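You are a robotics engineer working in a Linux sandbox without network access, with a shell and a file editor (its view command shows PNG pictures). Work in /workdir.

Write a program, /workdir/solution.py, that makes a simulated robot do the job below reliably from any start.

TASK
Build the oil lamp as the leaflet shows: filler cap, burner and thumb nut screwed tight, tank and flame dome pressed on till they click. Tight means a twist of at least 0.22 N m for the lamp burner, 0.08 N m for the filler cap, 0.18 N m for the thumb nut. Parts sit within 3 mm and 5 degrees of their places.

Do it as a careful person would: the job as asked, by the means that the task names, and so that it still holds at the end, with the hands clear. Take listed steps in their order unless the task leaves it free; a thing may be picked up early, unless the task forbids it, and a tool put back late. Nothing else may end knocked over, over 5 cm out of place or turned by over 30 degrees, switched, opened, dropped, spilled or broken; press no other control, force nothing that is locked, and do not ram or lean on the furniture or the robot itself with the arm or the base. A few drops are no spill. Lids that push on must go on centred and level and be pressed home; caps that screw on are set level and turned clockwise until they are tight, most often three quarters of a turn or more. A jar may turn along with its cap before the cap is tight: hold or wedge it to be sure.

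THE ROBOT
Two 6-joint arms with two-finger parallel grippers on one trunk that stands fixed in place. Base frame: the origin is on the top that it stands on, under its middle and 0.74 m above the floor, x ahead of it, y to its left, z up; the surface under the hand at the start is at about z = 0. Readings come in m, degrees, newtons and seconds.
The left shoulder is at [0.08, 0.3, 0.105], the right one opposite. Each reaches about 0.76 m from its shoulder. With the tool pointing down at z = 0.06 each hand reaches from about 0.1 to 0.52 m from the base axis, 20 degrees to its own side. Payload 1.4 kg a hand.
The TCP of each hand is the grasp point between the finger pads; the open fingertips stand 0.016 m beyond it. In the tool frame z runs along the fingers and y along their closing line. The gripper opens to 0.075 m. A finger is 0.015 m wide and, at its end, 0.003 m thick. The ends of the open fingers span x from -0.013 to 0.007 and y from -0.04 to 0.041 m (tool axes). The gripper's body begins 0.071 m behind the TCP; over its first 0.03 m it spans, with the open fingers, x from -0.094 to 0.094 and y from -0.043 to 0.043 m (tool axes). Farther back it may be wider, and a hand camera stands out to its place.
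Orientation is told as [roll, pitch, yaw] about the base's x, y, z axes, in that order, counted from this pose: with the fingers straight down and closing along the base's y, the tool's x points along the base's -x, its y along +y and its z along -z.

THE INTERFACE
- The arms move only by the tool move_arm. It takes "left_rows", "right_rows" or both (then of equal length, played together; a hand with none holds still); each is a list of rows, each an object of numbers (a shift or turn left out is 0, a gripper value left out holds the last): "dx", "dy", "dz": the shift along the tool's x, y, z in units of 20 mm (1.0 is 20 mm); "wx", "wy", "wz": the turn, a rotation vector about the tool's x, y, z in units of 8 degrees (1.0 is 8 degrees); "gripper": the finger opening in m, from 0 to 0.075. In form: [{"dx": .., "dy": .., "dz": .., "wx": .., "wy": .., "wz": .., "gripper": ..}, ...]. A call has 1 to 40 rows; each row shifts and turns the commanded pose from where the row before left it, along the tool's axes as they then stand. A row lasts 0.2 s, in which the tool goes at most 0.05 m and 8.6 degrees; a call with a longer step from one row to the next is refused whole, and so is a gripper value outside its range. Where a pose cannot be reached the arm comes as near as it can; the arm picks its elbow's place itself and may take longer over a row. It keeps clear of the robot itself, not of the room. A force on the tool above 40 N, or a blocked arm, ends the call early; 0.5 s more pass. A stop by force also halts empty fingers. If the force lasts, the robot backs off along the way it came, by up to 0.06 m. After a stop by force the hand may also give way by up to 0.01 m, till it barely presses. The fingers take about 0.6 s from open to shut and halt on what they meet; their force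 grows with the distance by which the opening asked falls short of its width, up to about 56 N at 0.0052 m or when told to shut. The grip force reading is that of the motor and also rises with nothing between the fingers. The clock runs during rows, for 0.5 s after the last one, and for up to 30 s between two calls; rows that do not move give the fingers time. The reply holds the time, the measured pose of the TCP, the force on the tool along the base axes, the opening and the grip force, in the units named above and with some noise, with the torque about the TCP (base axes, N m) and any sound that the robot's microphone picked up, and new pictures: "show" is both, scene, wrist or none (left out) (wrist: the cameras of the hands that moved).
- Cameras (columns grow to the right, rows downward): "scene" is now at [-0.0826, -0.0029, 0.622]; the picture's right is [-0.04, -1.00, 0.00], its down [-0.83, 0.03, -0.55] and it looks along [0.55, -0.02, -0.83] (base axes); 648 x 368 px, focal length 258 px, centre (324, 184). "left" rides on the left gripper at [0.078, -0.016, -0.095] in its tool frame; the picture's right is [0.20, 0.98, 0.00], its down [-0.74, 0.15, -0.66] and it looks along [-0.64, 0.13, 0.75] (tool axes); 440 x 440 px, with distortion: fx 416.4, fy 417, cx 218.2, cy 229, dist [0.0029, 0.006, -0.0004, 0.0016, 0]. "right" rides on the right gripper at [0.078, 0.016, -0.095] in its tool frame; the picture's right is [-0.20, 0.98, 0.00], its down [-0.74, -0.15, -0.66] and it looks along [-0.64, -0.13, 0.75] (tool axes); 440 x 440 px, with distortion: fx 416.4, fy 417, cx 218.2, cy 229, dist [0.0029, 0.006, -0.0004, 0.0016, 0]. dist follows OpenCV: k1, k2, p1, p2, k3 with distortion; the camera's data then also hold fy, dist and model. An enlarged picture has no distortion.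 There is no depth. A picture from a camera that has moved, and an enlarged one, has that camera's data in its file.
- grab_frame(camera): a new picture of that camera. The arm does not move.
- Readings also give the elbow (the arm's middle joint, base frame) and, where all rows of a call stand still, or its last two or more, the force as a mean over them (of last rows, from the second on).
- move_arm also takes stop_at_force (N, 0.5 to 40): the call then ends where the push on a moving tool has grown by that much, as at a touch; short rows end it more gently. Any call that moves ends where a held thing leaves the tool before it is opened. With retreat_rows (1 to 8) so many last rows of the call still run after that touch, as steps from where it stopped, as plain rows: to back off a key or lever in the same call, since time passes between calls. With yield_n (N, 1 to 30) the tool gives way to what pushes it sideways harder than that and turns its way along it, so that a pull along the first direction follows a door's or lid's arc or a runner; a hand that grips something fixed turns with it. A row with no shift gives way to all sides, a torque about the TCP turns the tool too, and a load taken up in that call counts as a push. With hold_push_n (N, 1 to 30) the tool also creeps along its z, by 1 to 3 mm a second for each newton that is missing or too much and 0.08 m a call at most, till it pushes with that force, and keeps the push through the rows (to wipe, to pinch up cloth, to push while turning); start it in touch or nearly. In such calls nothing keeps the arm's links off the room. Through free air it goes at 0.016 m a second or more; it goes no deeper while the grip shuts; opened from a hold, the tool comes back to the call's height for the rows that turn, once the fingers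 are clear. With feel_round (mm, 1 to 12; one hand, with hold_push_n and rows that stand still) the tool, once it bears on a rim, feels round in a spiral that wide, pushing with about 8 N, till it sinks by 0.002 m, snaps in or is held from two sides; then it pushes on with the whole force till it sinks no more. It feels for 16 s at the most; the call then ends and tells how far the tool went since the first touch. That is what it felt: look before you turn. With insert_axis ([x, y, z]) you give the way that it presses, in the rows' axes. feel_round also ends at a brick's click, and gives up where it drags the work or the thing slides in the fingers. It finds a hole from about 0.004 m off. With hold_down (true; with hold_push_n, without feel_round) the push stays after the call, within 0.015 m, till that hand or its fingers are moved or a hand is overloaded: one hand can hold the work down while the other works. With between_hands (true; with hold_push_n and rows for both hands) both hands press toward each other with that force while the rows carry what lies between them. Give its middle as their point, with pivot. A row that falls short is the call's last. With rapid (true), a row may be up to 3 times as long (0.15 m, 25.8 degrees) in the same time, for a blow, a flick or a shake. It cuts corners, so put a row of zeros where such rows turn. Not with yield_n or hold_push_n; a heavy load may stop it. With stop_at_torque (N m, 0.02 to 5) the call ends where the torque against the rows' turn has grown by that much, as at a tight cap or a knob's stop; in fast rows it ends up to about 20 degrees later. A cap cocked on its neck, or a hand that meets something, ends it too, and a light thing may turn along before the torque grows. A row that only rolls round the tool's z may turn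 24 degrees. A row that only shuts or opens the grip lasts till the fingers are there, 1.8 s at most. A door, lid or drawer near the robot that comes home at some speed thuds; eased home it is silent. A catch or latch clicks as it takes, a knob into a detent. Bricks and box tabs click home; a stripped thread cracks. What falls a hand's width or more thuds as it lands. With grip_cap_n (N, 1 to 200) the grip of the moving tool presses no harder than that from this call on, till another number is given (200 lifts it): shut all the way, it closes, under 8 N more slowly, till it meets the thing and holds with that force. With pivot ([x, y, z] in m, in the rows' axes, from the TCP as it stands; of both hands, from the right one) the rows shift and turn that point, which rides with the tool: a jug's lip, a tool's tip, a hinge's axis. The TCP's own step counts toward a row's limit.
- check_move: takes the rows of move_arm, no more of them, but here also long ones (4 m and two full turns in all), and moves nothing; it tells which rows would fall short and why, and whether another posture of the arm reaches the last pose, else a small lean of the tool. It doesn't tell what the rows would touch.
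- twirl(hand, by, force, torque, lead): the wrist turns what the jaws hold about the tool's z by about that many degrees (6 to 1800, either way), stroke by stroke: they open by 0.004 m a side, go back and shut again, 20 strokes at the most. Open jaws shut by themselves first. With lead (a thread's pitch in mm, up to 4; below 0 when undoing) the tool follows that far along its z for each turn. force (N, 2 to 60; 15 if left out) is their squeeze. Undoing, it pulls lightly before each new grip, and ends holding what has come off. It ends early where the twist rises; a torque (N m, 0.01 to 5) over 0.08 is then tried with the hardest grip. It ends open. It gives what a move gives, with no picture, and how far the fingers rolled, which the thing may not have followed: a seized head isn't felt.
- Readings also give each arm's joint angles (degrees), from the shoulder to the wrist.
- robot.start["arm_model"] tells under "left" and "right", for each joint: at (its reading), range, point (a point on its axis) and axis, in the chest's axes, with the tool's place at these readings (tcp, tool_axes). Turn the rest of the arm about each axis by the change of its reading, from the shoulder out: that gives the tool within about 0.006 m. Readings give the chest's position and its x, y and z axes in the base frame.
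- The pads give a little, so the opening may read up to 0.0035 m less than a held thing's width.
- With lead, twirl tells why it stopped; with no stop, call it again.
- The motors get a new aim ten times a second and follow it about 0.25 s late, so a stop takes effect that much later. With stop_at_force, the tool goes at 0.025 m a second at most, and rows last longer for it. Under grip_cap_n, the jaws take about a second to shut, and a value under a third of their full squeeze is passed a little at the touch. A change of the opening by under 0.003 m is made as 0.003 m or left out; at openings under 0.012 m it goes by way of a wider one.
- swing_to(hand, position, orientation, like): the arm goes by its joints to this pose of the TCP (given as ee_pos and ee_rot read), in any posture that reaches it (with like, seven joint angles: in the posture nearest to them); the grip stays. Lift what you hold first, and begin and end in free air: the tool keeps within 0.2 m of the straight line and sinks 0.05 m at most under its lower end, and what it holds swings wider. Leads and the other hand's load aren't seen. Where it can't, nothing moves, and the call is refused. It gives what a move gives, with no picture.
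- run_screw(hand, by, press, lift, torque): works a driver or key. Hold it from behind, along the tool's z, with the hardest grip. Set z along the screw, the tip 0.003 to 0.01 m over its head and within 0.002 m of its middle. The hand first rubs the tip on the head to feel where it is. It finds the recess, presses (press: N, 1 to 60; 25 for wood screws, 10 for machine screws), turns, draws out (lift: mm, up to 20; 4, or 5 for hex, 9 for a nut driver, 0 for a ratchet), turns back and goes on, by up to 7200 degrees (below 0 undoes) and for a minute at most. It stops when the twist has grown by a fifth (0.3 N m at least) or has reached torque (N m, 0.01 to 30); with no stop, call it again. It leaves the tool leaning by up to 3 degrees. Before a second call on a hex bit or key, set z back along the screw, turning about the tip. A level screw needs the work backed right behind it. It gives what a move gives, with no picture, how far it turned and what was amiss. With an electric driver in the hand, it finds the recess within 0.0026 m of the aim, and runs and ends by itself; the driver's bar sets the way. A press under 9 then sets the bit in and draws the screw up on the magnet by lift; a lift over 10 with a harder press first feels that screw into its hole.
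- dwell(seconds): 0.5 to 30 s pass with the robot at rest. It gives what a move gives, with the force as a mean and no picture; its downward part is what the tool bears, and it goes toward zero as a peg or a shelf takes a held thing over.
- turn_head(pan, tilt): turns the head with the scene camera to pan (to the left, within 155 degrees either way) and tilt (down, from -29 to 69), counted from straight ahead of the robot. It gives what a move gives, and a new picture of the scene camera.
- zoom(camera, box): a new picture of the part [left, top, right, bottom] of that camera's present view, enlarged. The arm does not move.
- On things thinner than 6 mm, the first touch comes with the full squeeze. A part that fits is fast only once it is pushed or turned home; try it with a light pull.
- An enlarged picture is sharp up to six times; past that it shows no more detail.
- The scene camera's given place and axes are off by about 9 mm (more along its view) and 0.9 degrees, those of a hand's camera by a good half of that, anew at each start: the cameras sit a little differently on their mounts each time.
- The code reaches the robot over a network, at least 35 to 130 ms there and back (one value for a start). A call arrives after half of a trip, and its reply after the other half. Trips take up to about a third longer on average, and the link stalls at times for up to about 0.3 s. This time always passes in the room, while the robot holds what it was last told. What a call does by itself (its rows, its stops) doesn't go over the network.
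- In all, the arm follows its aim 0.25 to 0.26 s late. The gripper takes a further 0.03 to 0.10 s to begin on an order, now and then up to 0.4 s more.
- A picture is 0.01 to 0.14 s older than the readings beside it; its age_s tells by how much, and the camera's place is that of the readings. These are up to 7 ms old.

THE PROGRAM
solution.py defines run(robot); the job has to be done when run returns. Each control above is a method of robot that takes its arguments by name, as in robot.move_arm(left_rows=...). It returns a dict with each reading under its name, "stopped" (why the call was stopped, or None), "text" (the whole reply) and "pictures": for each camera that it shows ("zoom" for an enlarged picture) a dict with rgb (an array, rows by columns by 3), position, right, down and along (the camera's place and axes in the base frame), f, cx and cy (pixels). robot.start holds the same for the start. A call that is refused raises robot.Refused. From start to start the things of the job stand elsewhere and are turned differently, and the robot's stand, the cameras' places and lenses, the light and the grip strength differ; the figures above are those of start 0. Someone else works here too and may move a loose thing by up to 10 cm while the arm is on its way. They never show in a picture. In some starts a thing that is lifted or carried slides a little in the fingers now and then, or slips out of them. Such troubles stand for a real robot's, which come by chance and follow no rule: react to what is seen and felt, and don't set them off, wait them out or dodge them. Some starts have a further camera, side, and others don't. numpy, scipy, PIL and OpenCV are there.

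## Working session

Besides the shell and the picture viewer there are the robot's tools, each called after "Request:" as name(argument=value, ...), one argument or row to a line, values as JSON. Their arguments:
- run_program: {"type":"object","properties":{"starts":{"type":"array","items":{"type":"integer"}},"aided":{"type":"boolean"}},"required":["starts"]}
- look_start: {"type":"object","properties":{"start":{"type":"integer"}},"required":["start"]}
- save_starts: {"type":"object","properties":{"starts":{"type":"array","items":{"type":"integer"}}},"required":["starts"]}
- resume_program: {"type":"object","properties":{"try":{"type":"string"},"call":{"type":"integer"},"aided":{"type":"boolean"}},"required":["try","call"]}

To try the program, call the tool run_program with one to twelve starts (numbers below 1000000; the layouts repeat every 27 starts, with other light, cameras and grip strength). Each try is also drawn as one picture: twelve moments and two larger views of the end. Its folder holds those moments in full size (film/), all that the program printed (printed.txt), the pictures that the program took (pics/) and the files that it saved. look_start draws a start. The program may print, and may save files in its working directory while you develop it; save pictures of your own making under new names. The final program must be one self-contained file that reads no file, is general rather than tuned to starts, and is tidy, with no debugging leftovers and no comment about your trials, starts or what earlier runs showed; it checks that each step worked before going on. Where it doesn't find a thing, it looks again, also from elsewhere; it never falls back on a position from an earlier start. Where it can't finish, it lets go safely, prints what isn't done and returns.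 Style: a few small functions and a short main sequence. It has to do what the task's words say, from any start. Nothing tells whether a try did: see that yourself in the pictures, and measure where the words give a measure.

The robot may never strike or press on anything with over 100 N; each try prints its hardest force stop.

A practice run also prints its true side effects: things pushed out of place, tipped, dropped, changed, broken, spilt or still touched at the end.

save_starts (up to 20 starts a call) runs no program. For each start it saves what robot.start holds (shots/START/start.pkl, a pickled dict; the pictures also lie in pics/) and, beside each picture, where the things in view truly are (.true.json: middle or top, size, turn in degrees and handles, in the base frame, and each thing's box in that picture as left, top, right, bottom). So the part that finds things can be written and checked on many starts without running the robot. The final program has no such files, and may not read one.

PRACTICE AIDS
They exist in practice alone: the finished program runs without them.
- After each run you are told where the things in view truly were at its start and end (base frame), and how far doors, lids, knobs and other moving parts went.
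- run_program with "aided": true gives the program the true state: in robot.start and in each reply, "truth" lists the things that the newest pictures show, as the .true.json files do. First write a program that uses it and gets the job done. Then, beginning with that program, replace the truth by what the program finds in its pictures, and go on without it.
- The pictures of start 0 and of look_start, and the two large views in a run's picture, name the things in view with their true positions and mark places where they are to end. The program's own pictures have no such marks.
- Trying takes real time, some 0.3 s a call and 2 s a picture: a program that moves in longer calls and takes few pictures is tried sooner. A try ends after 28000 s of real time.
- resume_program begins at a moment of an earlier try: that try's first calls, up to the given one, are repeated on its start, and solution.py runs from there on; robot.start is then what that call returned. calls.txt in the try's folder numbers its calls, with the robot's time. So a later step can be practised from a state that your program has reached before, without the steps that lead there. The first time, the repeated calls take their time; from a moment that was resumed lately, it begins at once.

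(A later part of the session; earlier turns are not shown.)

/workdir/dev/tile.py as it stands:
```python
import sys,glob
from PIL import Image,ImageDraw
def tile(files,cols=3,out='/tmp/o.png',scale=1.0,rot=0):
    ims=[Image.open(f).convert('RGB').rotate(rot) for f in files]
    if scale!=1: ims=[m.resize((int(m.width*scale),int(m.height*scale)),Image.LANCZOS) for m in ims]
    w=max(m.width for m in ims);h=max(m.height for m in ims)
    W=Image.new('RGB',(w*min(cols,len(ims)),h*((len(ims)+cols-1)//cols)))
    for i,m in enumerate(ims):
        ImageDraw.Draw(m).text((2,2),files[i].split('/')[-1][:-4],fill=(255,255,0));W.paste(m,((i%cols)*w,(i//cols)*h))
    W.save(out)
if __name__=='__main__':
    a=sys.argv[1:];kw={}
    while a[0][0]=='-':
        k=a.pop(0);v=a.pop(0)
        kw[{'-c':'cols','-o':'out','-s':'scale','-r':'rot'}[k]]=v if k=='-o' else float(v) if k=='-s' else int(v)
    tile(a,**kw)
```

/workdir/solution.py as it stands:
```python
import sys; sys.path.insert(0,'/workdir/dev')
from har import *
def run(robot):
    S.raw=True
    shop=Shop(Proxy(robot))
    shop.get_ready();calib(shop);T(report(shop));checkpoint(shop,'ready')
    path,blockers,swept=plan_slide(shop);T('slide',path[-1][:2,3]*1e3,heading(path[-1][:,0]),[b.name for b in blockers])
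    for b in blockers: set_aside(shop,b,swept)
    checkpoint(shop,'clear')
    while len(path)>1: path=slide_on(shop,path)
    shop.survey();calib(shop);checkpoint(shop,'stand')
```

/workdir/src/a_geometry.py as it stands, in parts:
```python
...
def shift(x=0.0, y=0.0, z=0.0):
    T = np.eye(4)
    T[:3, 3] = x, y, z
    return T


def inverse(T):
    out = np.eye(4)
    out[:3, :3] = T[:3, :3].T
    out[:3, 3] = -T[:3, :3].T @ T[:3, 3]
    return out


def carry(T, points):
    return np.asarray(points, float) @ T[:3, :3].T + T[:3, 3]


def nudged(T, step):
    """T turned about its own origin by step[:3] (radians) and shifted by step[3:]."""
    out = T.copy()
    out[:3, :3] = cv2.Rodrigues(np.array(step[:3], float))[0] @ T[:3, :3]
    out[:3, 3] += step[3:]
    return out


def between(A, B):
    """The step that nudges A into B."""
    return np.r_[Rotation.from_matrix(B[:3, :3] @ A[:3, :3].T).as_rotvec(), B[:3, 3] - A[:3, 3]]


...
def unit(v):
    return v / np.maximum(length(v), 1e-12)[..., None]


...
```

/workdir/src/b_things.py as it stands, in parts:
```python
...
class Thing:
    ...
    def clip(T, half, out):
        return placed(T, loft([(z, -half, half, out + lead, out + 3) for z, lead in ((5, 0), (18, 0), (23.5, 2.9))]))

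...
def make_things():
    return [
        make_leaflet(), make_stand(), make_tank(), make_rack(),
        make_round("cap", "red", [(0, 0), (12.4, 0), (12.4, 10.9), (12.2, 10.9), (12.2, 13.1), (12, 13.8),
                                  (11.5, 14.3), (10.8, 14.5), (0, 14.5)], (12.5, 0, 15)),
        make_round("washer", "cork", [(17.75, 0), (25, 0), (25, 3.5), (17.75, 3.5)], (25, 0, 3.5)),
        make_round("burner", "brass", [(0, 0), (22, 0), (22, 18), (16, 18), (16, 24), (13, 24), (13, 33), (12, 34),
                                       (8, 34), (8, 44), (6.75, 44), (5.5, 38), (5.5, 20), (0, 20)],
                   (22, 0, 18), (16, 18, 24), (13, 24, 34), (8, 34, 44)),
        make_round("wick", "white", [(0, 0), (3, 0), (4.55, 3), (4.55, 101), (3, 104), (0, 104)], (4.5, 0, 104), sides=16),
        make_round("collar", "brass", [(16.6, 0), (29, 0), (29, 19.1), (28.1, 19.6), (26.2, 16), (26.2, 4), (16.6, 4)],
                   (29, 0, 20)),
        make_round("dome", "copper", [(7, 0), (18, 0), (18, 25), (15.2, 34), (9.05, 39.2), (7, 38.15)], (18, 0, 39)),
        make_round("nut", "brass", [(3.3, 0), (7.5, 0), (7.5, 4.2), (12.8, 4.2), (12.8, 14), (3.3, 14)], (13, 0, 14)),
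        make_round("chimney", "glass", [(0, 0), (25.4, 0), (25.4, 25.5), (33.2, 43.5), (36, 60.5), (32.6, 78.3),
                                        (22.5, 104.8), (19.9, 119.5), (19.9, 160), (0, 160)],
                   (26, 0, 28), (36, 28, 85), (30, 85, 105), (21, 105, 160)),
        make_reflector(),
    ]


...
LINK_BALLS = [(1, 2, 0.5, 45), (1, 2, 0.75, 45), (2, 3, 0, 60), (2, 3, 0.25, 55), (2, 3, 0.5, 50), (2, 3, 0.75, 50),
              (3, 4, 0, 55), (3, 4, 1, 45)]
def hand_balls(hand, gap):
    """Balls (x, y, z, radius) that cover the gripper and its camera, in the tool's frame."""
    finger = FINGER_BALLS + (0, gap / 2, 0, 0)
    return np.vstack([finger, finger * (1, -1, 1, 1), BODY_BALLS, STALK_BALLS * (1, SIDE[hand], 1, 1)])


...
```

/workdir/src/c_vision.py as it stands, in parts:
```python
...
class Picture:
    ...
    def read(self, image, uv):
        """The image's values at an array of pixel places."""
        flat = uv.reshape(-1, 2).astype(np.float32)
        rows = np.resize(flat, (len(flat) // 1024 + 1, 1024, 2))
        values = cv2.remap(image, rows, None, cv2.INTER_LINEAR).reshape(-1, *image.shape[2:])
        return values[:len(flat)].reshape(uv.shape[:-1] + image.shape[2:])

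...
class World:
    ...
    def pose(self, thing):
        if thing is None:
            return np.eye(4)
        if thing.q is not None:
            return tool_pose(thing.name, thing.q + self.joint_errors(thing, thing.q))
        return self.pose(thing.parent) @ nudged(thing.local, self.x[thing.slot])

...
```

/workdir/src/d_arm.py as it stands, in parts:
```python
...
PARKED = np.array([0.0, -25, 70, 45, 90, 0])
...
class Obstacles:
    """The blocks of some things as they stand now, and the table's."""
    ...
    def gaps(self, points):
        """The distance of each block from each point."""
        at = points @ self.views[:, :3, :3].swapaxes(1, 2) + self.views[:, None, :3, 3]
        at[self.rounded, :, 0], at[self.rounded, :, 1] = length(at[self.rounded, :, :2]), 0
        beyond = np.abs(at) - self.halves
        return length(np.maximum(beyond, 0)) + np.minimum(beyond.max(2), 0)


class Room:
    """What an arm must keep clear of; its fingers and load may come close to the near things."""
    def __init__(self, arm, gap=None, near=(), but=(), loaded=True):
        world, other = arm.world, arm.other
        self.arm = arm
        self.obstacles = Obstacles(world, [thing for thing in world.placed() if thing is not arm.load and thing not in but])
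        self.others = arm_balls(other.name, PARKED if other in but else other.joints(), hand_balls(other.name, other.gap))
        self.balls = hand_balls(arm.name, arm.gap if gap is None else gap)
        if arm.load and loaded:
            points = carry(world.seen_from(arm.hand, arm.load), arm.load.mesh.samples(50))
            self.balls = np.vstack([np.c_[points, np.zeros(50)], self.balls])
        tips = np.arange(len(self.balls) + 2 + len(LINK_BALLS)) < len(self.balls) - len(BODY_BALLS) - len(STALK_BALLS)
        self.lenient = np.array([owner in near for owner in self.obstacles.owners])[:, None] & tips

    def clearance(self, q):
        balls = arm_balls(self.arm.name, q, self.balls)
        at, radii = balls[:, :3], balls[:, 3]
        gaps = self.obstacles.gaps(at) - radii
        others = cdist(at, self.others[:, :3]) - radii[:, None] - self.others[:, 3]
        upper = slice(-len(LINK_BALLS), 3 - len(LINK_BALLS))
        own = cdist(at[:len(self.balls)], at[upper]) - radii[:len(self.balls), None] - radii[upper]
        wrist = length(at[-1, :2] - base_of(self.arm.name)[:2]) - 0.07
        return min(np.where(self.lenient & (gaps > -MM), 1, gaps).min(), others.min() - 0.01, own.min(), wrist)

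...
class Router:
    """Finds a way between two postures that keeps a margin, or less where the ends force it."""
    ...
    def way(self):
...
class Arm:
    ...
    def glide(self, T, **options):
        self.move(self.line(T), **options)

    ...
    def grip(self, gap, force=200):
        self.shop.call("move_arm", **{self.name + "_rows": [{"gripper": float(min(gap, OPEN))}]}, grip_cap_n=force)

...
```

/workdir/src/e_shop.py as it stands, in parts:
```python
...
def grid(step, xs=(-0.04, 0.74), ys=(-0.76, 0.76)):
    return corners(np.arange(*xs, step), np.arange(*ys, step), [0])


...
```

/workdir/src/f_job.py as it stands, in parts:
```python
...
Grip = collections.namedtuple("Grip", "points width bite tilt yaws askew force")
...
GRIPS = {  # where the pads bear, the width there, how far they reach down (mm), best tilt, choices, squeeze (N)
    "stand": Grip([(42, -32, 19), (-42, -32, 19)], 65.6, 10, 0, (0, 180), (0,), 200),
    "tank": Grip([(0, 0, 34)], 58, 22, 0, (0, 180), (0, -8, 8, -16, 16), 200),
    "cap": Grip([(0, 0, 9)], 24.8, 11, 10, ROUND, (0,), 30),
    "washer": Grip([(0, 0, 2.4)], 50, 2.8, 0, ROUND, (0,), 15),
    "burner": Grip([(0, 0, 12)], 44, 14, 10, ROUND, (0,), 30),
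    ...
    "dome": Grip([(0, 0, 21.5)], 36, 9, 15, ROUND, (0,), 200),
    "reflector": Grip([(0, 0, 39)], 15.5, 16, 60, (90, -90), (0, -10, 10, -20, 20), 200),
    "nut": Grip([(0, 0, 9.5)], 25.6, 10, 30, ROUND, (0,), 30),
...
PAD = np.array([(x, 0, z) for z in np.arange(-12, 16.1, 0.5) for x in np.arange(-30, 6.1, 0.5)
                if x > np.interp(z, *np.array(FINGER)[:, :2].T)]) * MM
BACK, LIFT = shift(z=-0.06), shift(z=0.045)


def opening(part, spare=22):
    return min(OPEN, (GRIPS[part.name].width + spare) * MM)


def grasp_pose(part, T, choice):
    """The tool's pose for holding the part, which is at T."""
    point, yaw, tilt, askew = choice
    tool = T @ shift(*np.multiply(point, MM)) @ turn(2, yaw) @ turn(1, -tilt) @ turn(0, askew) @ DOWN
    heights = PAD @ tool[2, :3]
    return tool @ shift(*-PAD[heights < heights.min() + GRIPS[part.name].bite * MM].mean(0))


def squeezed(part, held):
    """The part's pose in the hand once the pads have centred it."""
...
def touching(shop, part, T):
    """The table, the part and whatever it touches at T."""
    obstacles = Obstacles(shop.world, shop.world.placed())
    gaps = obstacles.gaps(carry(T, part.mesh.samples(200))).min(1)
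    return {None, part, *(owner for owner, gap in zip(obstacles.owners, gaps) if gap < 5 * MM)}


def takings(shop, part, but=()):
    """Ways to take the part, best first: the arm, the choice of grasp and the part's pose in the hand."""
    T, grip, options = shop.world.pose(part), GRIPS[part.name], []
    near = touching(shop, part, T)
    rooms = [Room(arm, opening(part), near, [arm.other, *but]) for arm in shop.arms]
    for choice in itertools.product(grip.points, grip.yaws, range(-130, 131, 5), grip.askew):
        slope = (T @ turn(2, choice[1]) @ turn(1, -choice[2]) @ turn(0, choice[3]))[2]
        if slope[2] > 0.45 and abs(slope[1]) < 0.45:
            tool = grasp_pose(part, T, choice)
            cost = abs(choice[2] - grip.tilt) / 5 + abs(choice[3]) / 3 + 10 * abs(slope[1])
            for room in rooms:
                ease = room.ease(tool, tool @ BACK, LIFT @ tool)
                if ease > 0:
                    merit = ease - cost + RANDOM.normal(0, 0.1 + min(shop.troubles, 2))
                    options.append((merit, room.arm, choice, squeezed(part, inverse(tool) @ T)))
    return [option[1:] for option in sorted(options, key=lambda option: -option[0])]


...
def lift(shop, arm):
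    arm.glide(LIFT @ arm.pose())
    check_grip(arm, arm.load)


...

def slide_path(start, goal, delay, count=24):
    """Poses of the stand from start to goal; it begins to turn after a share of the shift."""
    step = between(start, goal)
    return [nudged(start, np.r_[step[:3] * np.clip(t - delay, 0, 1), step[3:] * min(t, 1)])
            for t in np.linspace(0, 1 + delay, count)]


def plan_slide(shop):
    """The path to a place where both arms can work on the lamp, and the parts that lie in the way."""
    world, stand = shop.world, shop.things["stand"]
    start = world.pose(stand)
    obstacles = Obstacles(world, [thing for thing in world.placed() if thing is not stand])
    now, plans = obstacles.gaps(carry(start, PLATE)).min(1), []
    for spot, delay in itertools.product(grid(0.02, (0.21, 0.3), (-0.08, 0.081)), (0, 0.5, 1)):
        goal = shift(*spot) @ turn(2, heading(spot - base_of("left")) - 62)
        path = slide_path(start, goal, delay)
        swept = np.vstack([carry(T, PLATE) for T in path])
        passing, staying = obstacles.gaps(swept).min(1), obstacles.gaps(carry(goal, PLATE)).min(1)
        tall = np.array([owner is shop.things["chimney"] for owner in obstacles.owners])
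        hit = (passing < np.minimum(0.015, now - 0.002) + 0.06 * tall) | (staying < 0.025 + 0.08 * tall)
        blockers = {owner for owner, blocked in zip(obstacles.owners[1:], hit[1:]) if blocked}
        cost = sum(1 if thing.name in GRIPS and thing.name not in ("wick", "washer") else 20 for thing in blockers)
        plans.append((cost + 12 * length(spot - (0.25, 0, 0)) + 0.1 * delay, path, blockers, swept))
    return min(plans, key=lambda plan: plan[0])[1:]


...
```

```bash
cd /workdir; python3 - <<'E'
s=open('src/f_job.py').read()
s=s.replace('Grip([(0, 0, 39)], 15.5','Grip([(0, 0, 39), (0, 0, 45)], 15.5')
s=s.replace('''BACK, LIFT = shift(z=-0.06), shift(z=0.045)
''','''BACK = shift(z=-0.06)


def lifted(part, tool):
    return shift(z=0.042 if part.name == "wick" else 0.02) @ tool
''')
s=s.replace('''    return tool @ shift(*-PAD[heights < heights.min() + GRIPS[part.name].bite * MM].mean(0))
''','''    bite = min(GRIPS[part.name].bite * MM, 1.35 * (tool[2, 3] - carry(T, part.mesh.points)[:, 2].min()))
    return tool @ shift(*-PAD[heights < heights.min() + bite].mean(0))
''')
s=s.replace("tool @ BACK, LIFT @ tool)","tool @ BACK, lifted(part, tool))").replace("arm.glide(LIFT @ arm.pose())","arm.glide(lifted(arm.load, arm.pose()))")
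s=s.replace('''            cost = abs(choice[2] - grip.tilt) / 5 + abs(choice[3]) / 3 + 10 * abs(slope[1])
            for room in rooms:
''','''            held = squeezed(part, inverse(tool) @ T)
            if np.min(own.gaps(carry(T @ inverse(held), shut[:, :3]))[1:] - shut[:, 3]) < -MM:
                continue
            cost = abs(choice[2] - grip.tilt) / 5 + abs(choice[3]) / 3 + 10 * abs(slope[1]) + (choice[0][2] - grip.points[0][2]) / 4
            for room in rooms:
''').replace("options.append((merit, room.arm, choice, squeezed(part, inverse(tool) @ T)))","options.append((merit, room.arm, choice, held))")
s=s.replace('''    near = touching(shop, part, T)
''','''    near, own = touching(shop, part, T), Obstacles(shop.world, [part])
    shut = hand_balls("left", opening(part, 3))[:2 * len(FINGER_BALLS)]
''')
s=s.replace('''def slide_path(start, goal, delay, count=24):
    """Poses of the stand from start to goal; it begins to turn after a share of the shift."""
    step = between(start, goal)
    return [nudged(start, np.r_[step[:3] * np.clip(t - delay, 0, 1), step[3:] * min(t, 1)])
            for t in np.linspace(0, 1 + delay, count)]
''','''def slide_path(start, goal, delay, bow):
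    """Poses of the stand on a bowed way from start to goal; it begins to turn after a share of that way."""
    step, times = between(start, goal), np.linspace(0, 1 + delay, 24)
    aside = 4 * bow * np.cross(UP, unit(step[3:]))
    return [nudged(start, np.r_[step[:3] * turned, (step[3:] + aside * (1 - gone)) * gone])
            for turned, gone in zip(np.maximum(times - delay, 0), np.minimum(times, 1))]
''')
s=s.replace("for spot, delay in itertools.product(grid(0.02, (0.21, 0.3), (-0.08, 0.081)), (0, 0.5, 1)):","for spot, delay, bow in itertools.product(grid(0.02, (0.19, 0.3), (-0.12, 0.081)), (0, 0.5, 1), (0, -0.04, 0.04)):").replace("slide_path(start, goal, delay)\n","slide_path(start, goal, delay, bow)\n").replace("+ 0.1 * delay,","+ 0.1 * delay + 5 * abs(bow),")
open('src/f_job.py','w').write(s)
E
cd dev; python3 fake.py | sed 's/tank:.*dome:[^ ]*//'
```

```text
0 [290. -60.] ['chimney'] 2.0s stan:20R0  refl:112L-5 nut:17L35 chim:1R-55 0.3s
1 [210.  20.] [] 1.8s stan:40L0  refl:31L70 nut:268L30 chim:2R-55 0.2sTraceback (most recent call last):
  File "/workdir/dev/fake.py", line 24, in <module>
    a=W[0][0];q=joints_for(a.name,grasp_pose(shop.things[n],shop.world.pose(shop.things[n]),W[0][1])@BACK);Router(Room(a),PARKED,q,.02).way()
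                                                                                                           ~~~~~~~~~~~~~~~~~~~~~~~~~~~~~~~~^^
  File "/workdir/src/d_arm.py", line 98, in way
    raise Trouble("no free way for the arm")
a_geometry.Trouble: no free way for the arm
```

Request:
run_program(
  starts=[0,4],
  aided=true,
)

```text
start 0: the program crashed; ended at 19 s after 22 calls; force stops 0; side effects: none; picture: runs/014_start0/film.png
truly, at the start (base frame, m): lamp stand middle [0.389, -0.005, 0.106], turned -11.0 degrees; cork washer middle [0.405, 0.225, 0.02], turned -90.0 degrees; lamp wick middle [0.405, 0.295, 0.06], turned -90.0 degrees; chimney collar middle [0.193, 0.055, 0.01], turned -116.0 degrees; glass chimney middle [0.216, -0.06, 0.08], turned 164.0 degrees; tin reflector middle [0.374, 0.407, 0.023], turned 147.0 degrees; oil tank middle [0.27, 0.184, 0.033], turned 6.0 degrees; lamp burner middle [0.249, -0.242, 0.022], turned -96.0 degrees; flame dome middle [0.455, -0.312, 0.02], turned -34.0 degrees; filler cap middle [0.434, -0.158, 0.008], turned 110.0 degrees; thumb nut middle [0.094, -0.18, 0.007], turned -178.0 degrees; leaflet middle [0.609, -0.151, 0.133], turned -90.0 degrees
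truly, at the end (base frame, m): lamp stand middle [0.389, -0.005, 0.106], turned -11.0 degrees; cork washer middle [0.405, 0.225, 0.02], turned -90.0 degrees; lamp wick middle [0.405, 0.295, 0.06], turned -90.0 degrees; chimney collar middle [0.193, 0.055, 0.01], turned -116.0 degrees; glass chimney middle [0.216, -0.06, 0.08], turned 164.0 degrees; tin reflector middle [0.374, 0.407, 0.023], turned 147.0 degrees; oil tank middle [0.27, 0.184, 0.033], turned 6.0 degrees; lamp burner middle [0.249, -0.242, 0.022], turned -96.0 degrees; flame dome middle [0.455, -0.312, 0.02], turned -34.0 degrees; filler cap middle [0.434, -0.158, 0.008], turned 110.0 degrees; thumb nut middle [0.094, -0.18, 0.007], turned -178.0 degrees
Traceback (most recent call last):
  File "solution.py", line 6, in run
    shop.get_ready();calib(shop);T(report(shop));checkpoint(shop,'ready')
    ~~~~~~~~~~~~~~^^
  File "/workdir/src/e_shop.py", line 194, in get_ready
    self.look_at(carry(self.world.pose(stand), (0, 0, 0.04)), 1.0, [stand], [arm], distances=(0.3, 0.36),
    ~~~~~~~~~~~~^^^^^^^^^^^^^^^^^^^^^^^^^^^^^^^^^^^^^^^^^^^^^^^^^^^^^^^^^^^^^^^^^^^^^^^^^^^^^^^^^^^^^^^^^
  File "/workdir/src/e_shop.py", line 165, in look_at
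    arm.travel(q, 0.035)
    ~~~~~~~~~~^^^^^^^^^^
  File "/workdir/src/d_arm.py", line 195, in travel
    way = Router(Room(self), self.joints(), q, margin).way()
  File "/workdir/src/d_arm.py", line 98, in way
    raise Trouble("no free way for the arm")
a_geometry.Trouble: no free way for the arm

start 4: the program crashed; ended at 18 s after 22 calls; force stops 0; side effects: none; picture: runs/014_start4/film.png
truly, at the start (base frame, m): lamp stand middle [0.396, 0.047, 0.106], turned 74.0 degrees; cork washer middle [0.405, 0.225, 0.02], turned -90.0 degrees; lamp wick middle [0.405, 0.295, 0.06], turned -90.0 degrees; chimney collar middle [0.391, -0.125, 0.01], turned -35.0 degrees; glass chimney middle [0.274, -0.416, 0.08], turned -50.0 degrees; tin reflector middle [0.471, 0.29, 0.016], turned 153.0 degrees; oil tank middle [0.198, 0.207, 0.033], turned 8.0 degrees; lamp burner middle [0.262, -0.198, 0.022], turned 63.0 degrees; flame dome middle [0.435, -0.292, 0.02], turned -20.0 degrees; filler cap middle [0.317, -0.127, 0.008], turned 173.0 degrees; thumb nut middle [0.2, -0.107, 0.007], turned 82.0 degrees; leaflet middle [0.625, -0.097, 0.133], turned -87.0 degrees
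truly, at the end (base frame, m): lamp stand middle [0.396, 0.047, 0.106], turned 74.0 degrees; cork washer middle [0.405, 0.225, 0.02], turned -90.0 degrees; lamp wick middle [0.405, 0.295, 0.06], turned -90.0 degrees; chimney collar middle [0.391, -0.125, 0.01], turned -35.0 degrees; glass chimney middle [0.274, -0.416, 0.08], turned -50.0 degrees; tin reflector middle [0.471, 0.29, 0.016], turned 153.0 degrees; oil tank middle [0.198, 0.207, 0.033], turned 8.0 degrees; lamp burner middle [0.262, -0.198, 0.022], turned 63.0 degrees; flame dome middle [0.435, -0.292, 0.02], turned -20.0 degrees; filler cap middle [0.317, -0.127, 0.008], turned 173.0 degrees; thumb nut middle [0.2, -0.107, 0.007], turned 82.0 degrees
Traceback (most recent call last):
  File "solution.py", line 6, in run
    shop.get_ready();calib(shop);T(report(shop));checkpoint(shop,'ready')
    ~~~~~~~~~~~~~~^^
  File "/workdir/src/e_shop.py", line 194, in get_ready
    self.look_at(carry(self.world.pose(stand), (0, 0, 0.04)), 1.0, [stand], [arm], distances=(0.3, 0.36),
    ~~~~~~~~~~~~^^^^^^^^^^^^^^^^^^^^^^^^^^^^^^^^^^^^^^^^^^^^^^^^^^^^^^^^^^^^^^^^^^^^^^^^^^^^^^^^^^^^^^^^^
  File "/workdir/src/e_shop.py", line 165, in look_at
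    arm.travel(q, 0.035)
    ~~~~~~~~~~^^^^^^^^^^
  File "/workdir/src/d_arm.py", line 195, in travel
    way = Router(Room(self), self.joints(), q, margin).way()
  File "/workdir/src/d_arm.py", line 98, in way
    raise Trouble("no free way for the arm")
a_geometry.Trouble: no free way for the arm
```

```bash
cd /workdir; python3 - <<'E'
s=open('src/d_arm.py').read()
s=s.replace('''        self.lenient = np.array([owner in near for owner in self.obstacles.owners])[:, None] & tips
''','''        self.lenient = np.array([owner in near for owner in self.obstacles.owners])[:, None] & tips
        self.lenient[[owner is world.things["trunk"] for owner in self.obstacles.owners], -len(LINK_BALLS):2 - len(LINK_BALLS)] = True
''')
s=s.replace("others.min() - 0.01, own.min(), wrist)","others.min() - 0.01, 3 * own.min(), 3 * wrist)")
open('src/d_arm.py','w').write(s)
s=open('src/b_things.py').read()
s=s.replace("(26, 0, 28), (36, 28, 85), (30, 85, 105), (21, 105, 160)","(26, 0, 28), (36, 28, 85), (30, 85, 100), (23, 100, 115), (20, 115, 160)")
open('src/b_things.py','w').write(s)
s=open('dev/fake.py').read()
s=s.replace(";Router(Room(a),PARKED,q,.02).way()","""
            try: o[-1]+='/%d'%len(Router(Room(a),PARKED,q,.02).way())
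            except Trouble: o[-1]+='/NOWAY'""")
open('dev/fake.py','w').write(s)
E
cd dev; python3 fake.py; grep -v "^#" ../runs/014_start0/trace.txt;  grep -v "^#" ../runs/014_start4/trace.txt; grep "^#" ../runs/014_start0/trace.txt
```

```text
0 [290. -60.] ['chimney'] 2.3s stan:21R0/2 tank:99L0/2 cap:180R10/2 wash:81L5/2 burn:231R10/2 wick:119L25/2 coll:191R15/2 dome:198R15/2 refl:113L-5/3 nut:17L35/3 chim:159L40/2 0.9s
1 [210.  20.] [] 2.0s stan:40L0/3 tank:69L0/2 cap:319R10/2 wash:94L0/2 burn:210R10/2 wick:110L25/2 coll:307R15/2 dome:165R15/2 refl:31L70/2 nut:270L30/2 chim:116R40/2 0.6s
2 [210. -60.] ['tank', 'dome'] 1.9s stan:59R0/2 tank:105R0/2 cap:203R10/2 wash:177L0/2 burn:93R15/2 wick:164R25/2 coll:217R15/2 dome:263R15/2 refl:6L70/NOWAY nut:19R35/2 chim:50R40/2 0.4s
3 [230.  20.] ['collar', 'burner'] 1.9s stan:42L0/2 tank:123L0/2 cap:185R10/3 wash:86L0/2 burn:244L10/2 wick:107L25/2 coll:372L15/2 dome:311R15/2 refl:1L85/2 nut:269R30/2 chim:121R40/2 0.6s
4 [250.  20.] [] 2.0s stan:46R15/2 tank:96L0/2 cap:256R10/2 wash:67L-15/2 burn:263R10/2 wick:122L25/2 coll:217R15/2 dome:198R15/2 refl:91L60/2 nut:340R30/2 chim:76R40/2 0.7s
6 [190.  40.] [] 2.0s stan:39L0/2 tank:47L15/2 cap:202R10/2 wash:103L5/2 burn:180L10/2 wick:119L25/2 coll:311R15/2 dome:341L15/2 refl:51L60/2 nut:136L25/2 chim:102R40/2 0.6s
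7 [230.  20.] ['chimney'] 1.8s stan:45L0/2 tank:42L10/2 cap:194R10/2 wash:113L5/2 burn:163L15/3 wick:141L25/2 coll:230L15/2 dome:192R15/2 refl:78L60/2 nut:8R-15/2 chim:67L40/2 0.7s
8 [250.   0.] [] 1.9s stan:51L0/2 tank:69L15/2 cap:251R10/2 wash:79L5/2 burn:202R10/2 wick:124L25/2 coll:175R15/2 dome:274R15/2 refl:82L-5/2 nut:199R30/2 chim:102R40/2 0.6s
9 [250.   0.] ['dome'] 1.9s stan:41R0/2 tank:145L0/2 cap:207R10/2 wash:107L0/2 burn:222R10/2 wick:134L25/2 coll:178R15/2 dome:354L15/2 refl:113L45/2 nut:51R30/2 chim:100R40/2 0.6s
10 [250.   0.] ['chimney'] 1.8s stan:25L5/3 tank:60L5/2 cap:195R10/2 wash:18L30/2 burn:28L30/2 wick:28L40/2 coll:17R0/2 dome:195R15/2 refl:7L85/2 nut:301L30/2 chim:178L40/2 0.9s
11 [290. -20.] [] 2.0s stan:48R5/3 tank:91L0/2 cap:181R10/2 wash:128L0/2 burn:189R10/2 wick:137L25/2 coll:175R15/2 dome:138R15/2 refl:28L75/2 nut:86L30/2 chim:34R40/2 0.5s
12 [190. -80.] ['burner'] 2.0s stan:59R0/2 tank:124L0/2 cap:173R10/2 wash:127L0/3 burn:191R10/3 wick:156L25/2 coll:225R15/2 dome:197R15/2 refl:142R70/2 nut:157R30/2 chim:69R40/2 0.5s
  #2 look L: fingers 0.93/10.6 
  #4 look L: fingers 0.78/0.5 
  #7 look R: fingers 0.74/3.3 
  #9 look R: fingers 0.78/0.3 
  find reflector False 25.8s
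  survey leaflet [616,-154,128]; stand [4,5,0]; tank [0,5,0]; rack [407,308,49]; cap [7,3,-1]; washer [9,10,-10]; burner [3,2,0]; wick [0,7,0]; collar [1,4,0]; dome [7,2,0]; nut [2,2,0]; chimney [3,3,0]; reflector ?
  #2 look L: fingers 0.43/2.3 
  #4 look L:  
  #7 look R: fingers 0.62/6.9 
  #9 look R: fingers 0.62/0.5 
  find reflector False 25.8s
  survey leaflet [600,-105,139]; stand [1,-6,-1]; tank [0,-2,0]; rack [409,297,49]; cap [-1,-6,-1]; washer [10,0,-10]; burner [-6,-4,-4] L143; wick [3,-3,-1]; collar [-3,-6,0]; dome [-2,-7,0]; nut [-3,-3,0]; chimney [-4,-8,0]; reflector ?
#1 t1  L n1 {'grip_cap_n': 200} p [399.3 295.3 130.3] F [-0.1  0.   0.2] M [0.0, 0.02, 0.0] g20.4/0 
#3 t2  L n1 {'grip_cap_n': 200} p [399.3 295.7 130.3] F [ 0.2 -0.2  0.2] M [-0.01, -0.02, 0.05] g74.7/0 
#5 t5  L n10  p [399.7 295.3 301.4] F [1.2 0.3 1.6] M [-0.02, 0.05, 0.0] g74.7/0 
#6 t7  R n1 {'grip_cap_n': 200} p [ 399.9 -296.3  130.5] F [-0.1  0.1 -0.1] M [0.0, 0.02, -0.02] g19.9/0 
#8 t8  R n1 {'grip_cap_n': 200} p [ 399.9 -296.3  130.5] F [-0.3 -0.1  0.3] M [0.02, -0.02, -0.01] g75.0/0 
#10 t11  R n10  p [ 399.2 -294.7  302.5] F [-0.  -0.   0.3] M [0.02, 0.03, 0.04] g75.0/0 
#11 t14  L n12  p [337.7 301.3 520.4] F [ 0.1 -0.   0. ] M [0.01, 0.03, 0.02] g74.7/0 
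#12 t17  R n12  p [ 337.2 -301.7  517.7] F [-0.1 -0.4  0.4] M [-0.01, 0.08, 0.01] g75.0/0 
#13 t18 turn_head R n0 {'pan': 0, 'tilt': 55} p [ 337.3 -301.7  517.7] F [-1.1 -0.1  1.4] M [-0.02, 0.07, 0.02] g75.0/0 
```

```bash
cd /workdir; python3 dev/tile.py -c 4 -s 0.8 -o /tmp/o.png runs/014_start4/v00*.jpg runs/014_start0/v00*.jpg; python3 dev/tile.py -c 1 -s 0.7 -o /tmp/p.png runs/014_start4/v*survey.jpg
```

```text
(no output)
```

View /tmp/o.png

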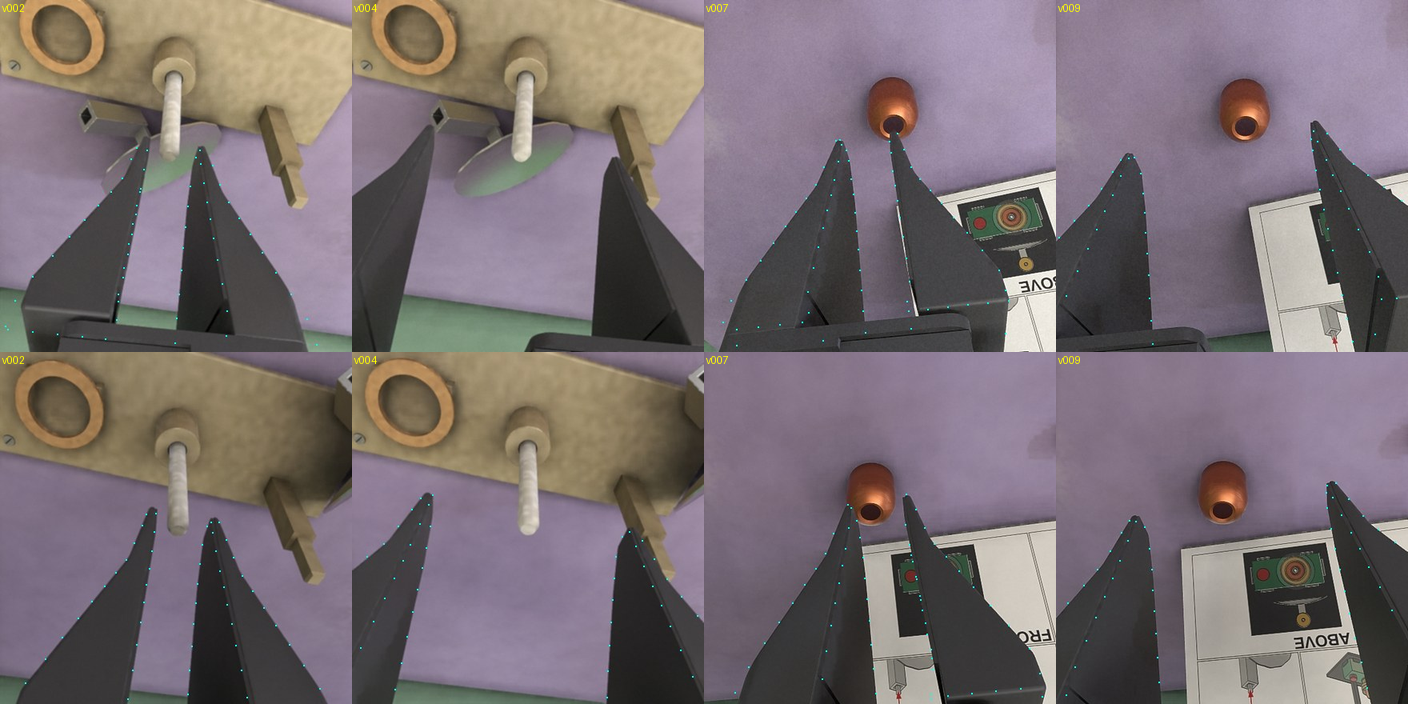

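View /tmp/p.png

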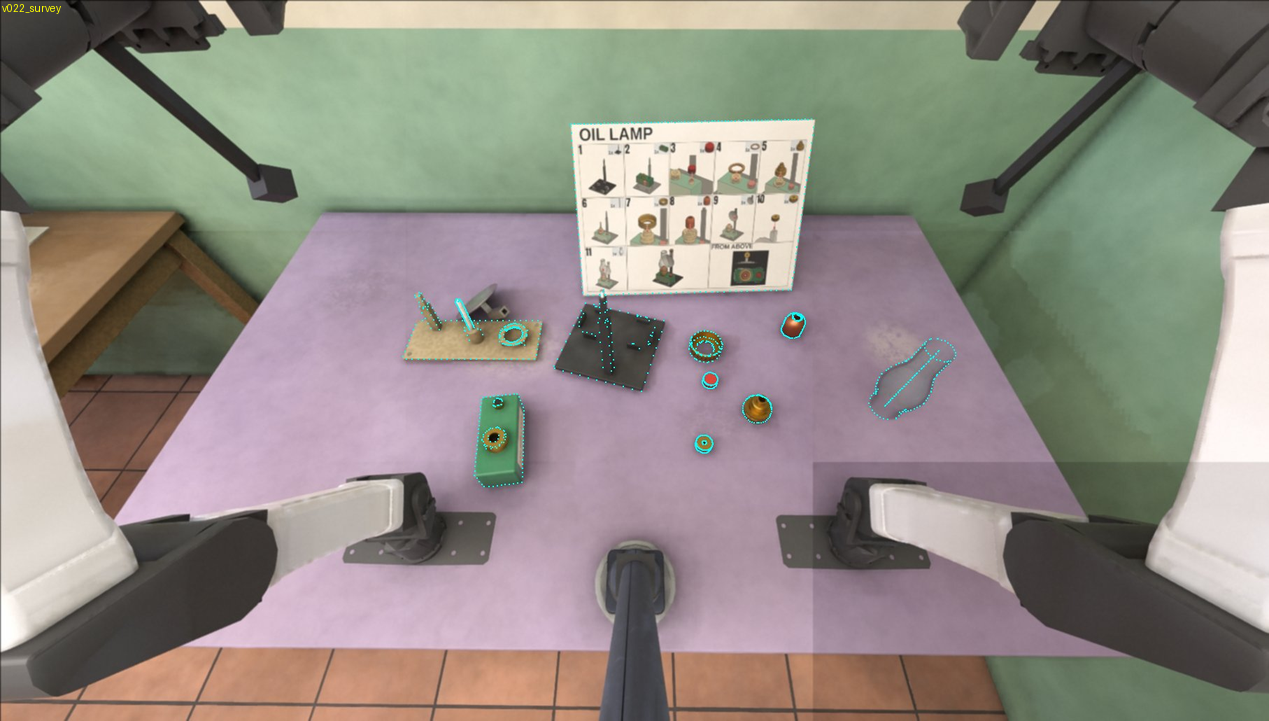

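```bash
cd /workdir; ls; wc -l src/*.py dev/*.py solution.py
```

```text
dev
pics
runs
shots
solution.py
src
start0
   278 src/a_geometry.py
   150 src/b_things.py
   359 src/c_vision.py
   231 src/d_arm.py
   196 src/e_shop.py
   260 src/f_job.py
    23 dev/cal1.py
    52 dev/cal2.py
    35 dev/cal3.py
    13 dev/cal4.py
    27 dev/cal5.py
    12 dev/d1.py
    30 dev/d2.py
    18 dev/d3.py
    36 dev/d4.py
    59 dev/dims.py
    27 dev/fake.py
   102 dev/har.py
    20 dev/k0.py
    78 dev/kin.py
    14 dev/kp1.py
    10 dev/kp2.py
    17 dev/kp3.py
     4 dev/l1.py
   118 dev/lib0.py
    24 dev/s1.py
    25 dev/s2.py
     8 dev/s3.py
    16 dev/s4.py
    20 dev/s4b.py
    20 dev/s5.py
    16 dev/self1.py
    14 dev/t1.py
    16 dev/tile.py
    11 solution.py
  2339 total
```

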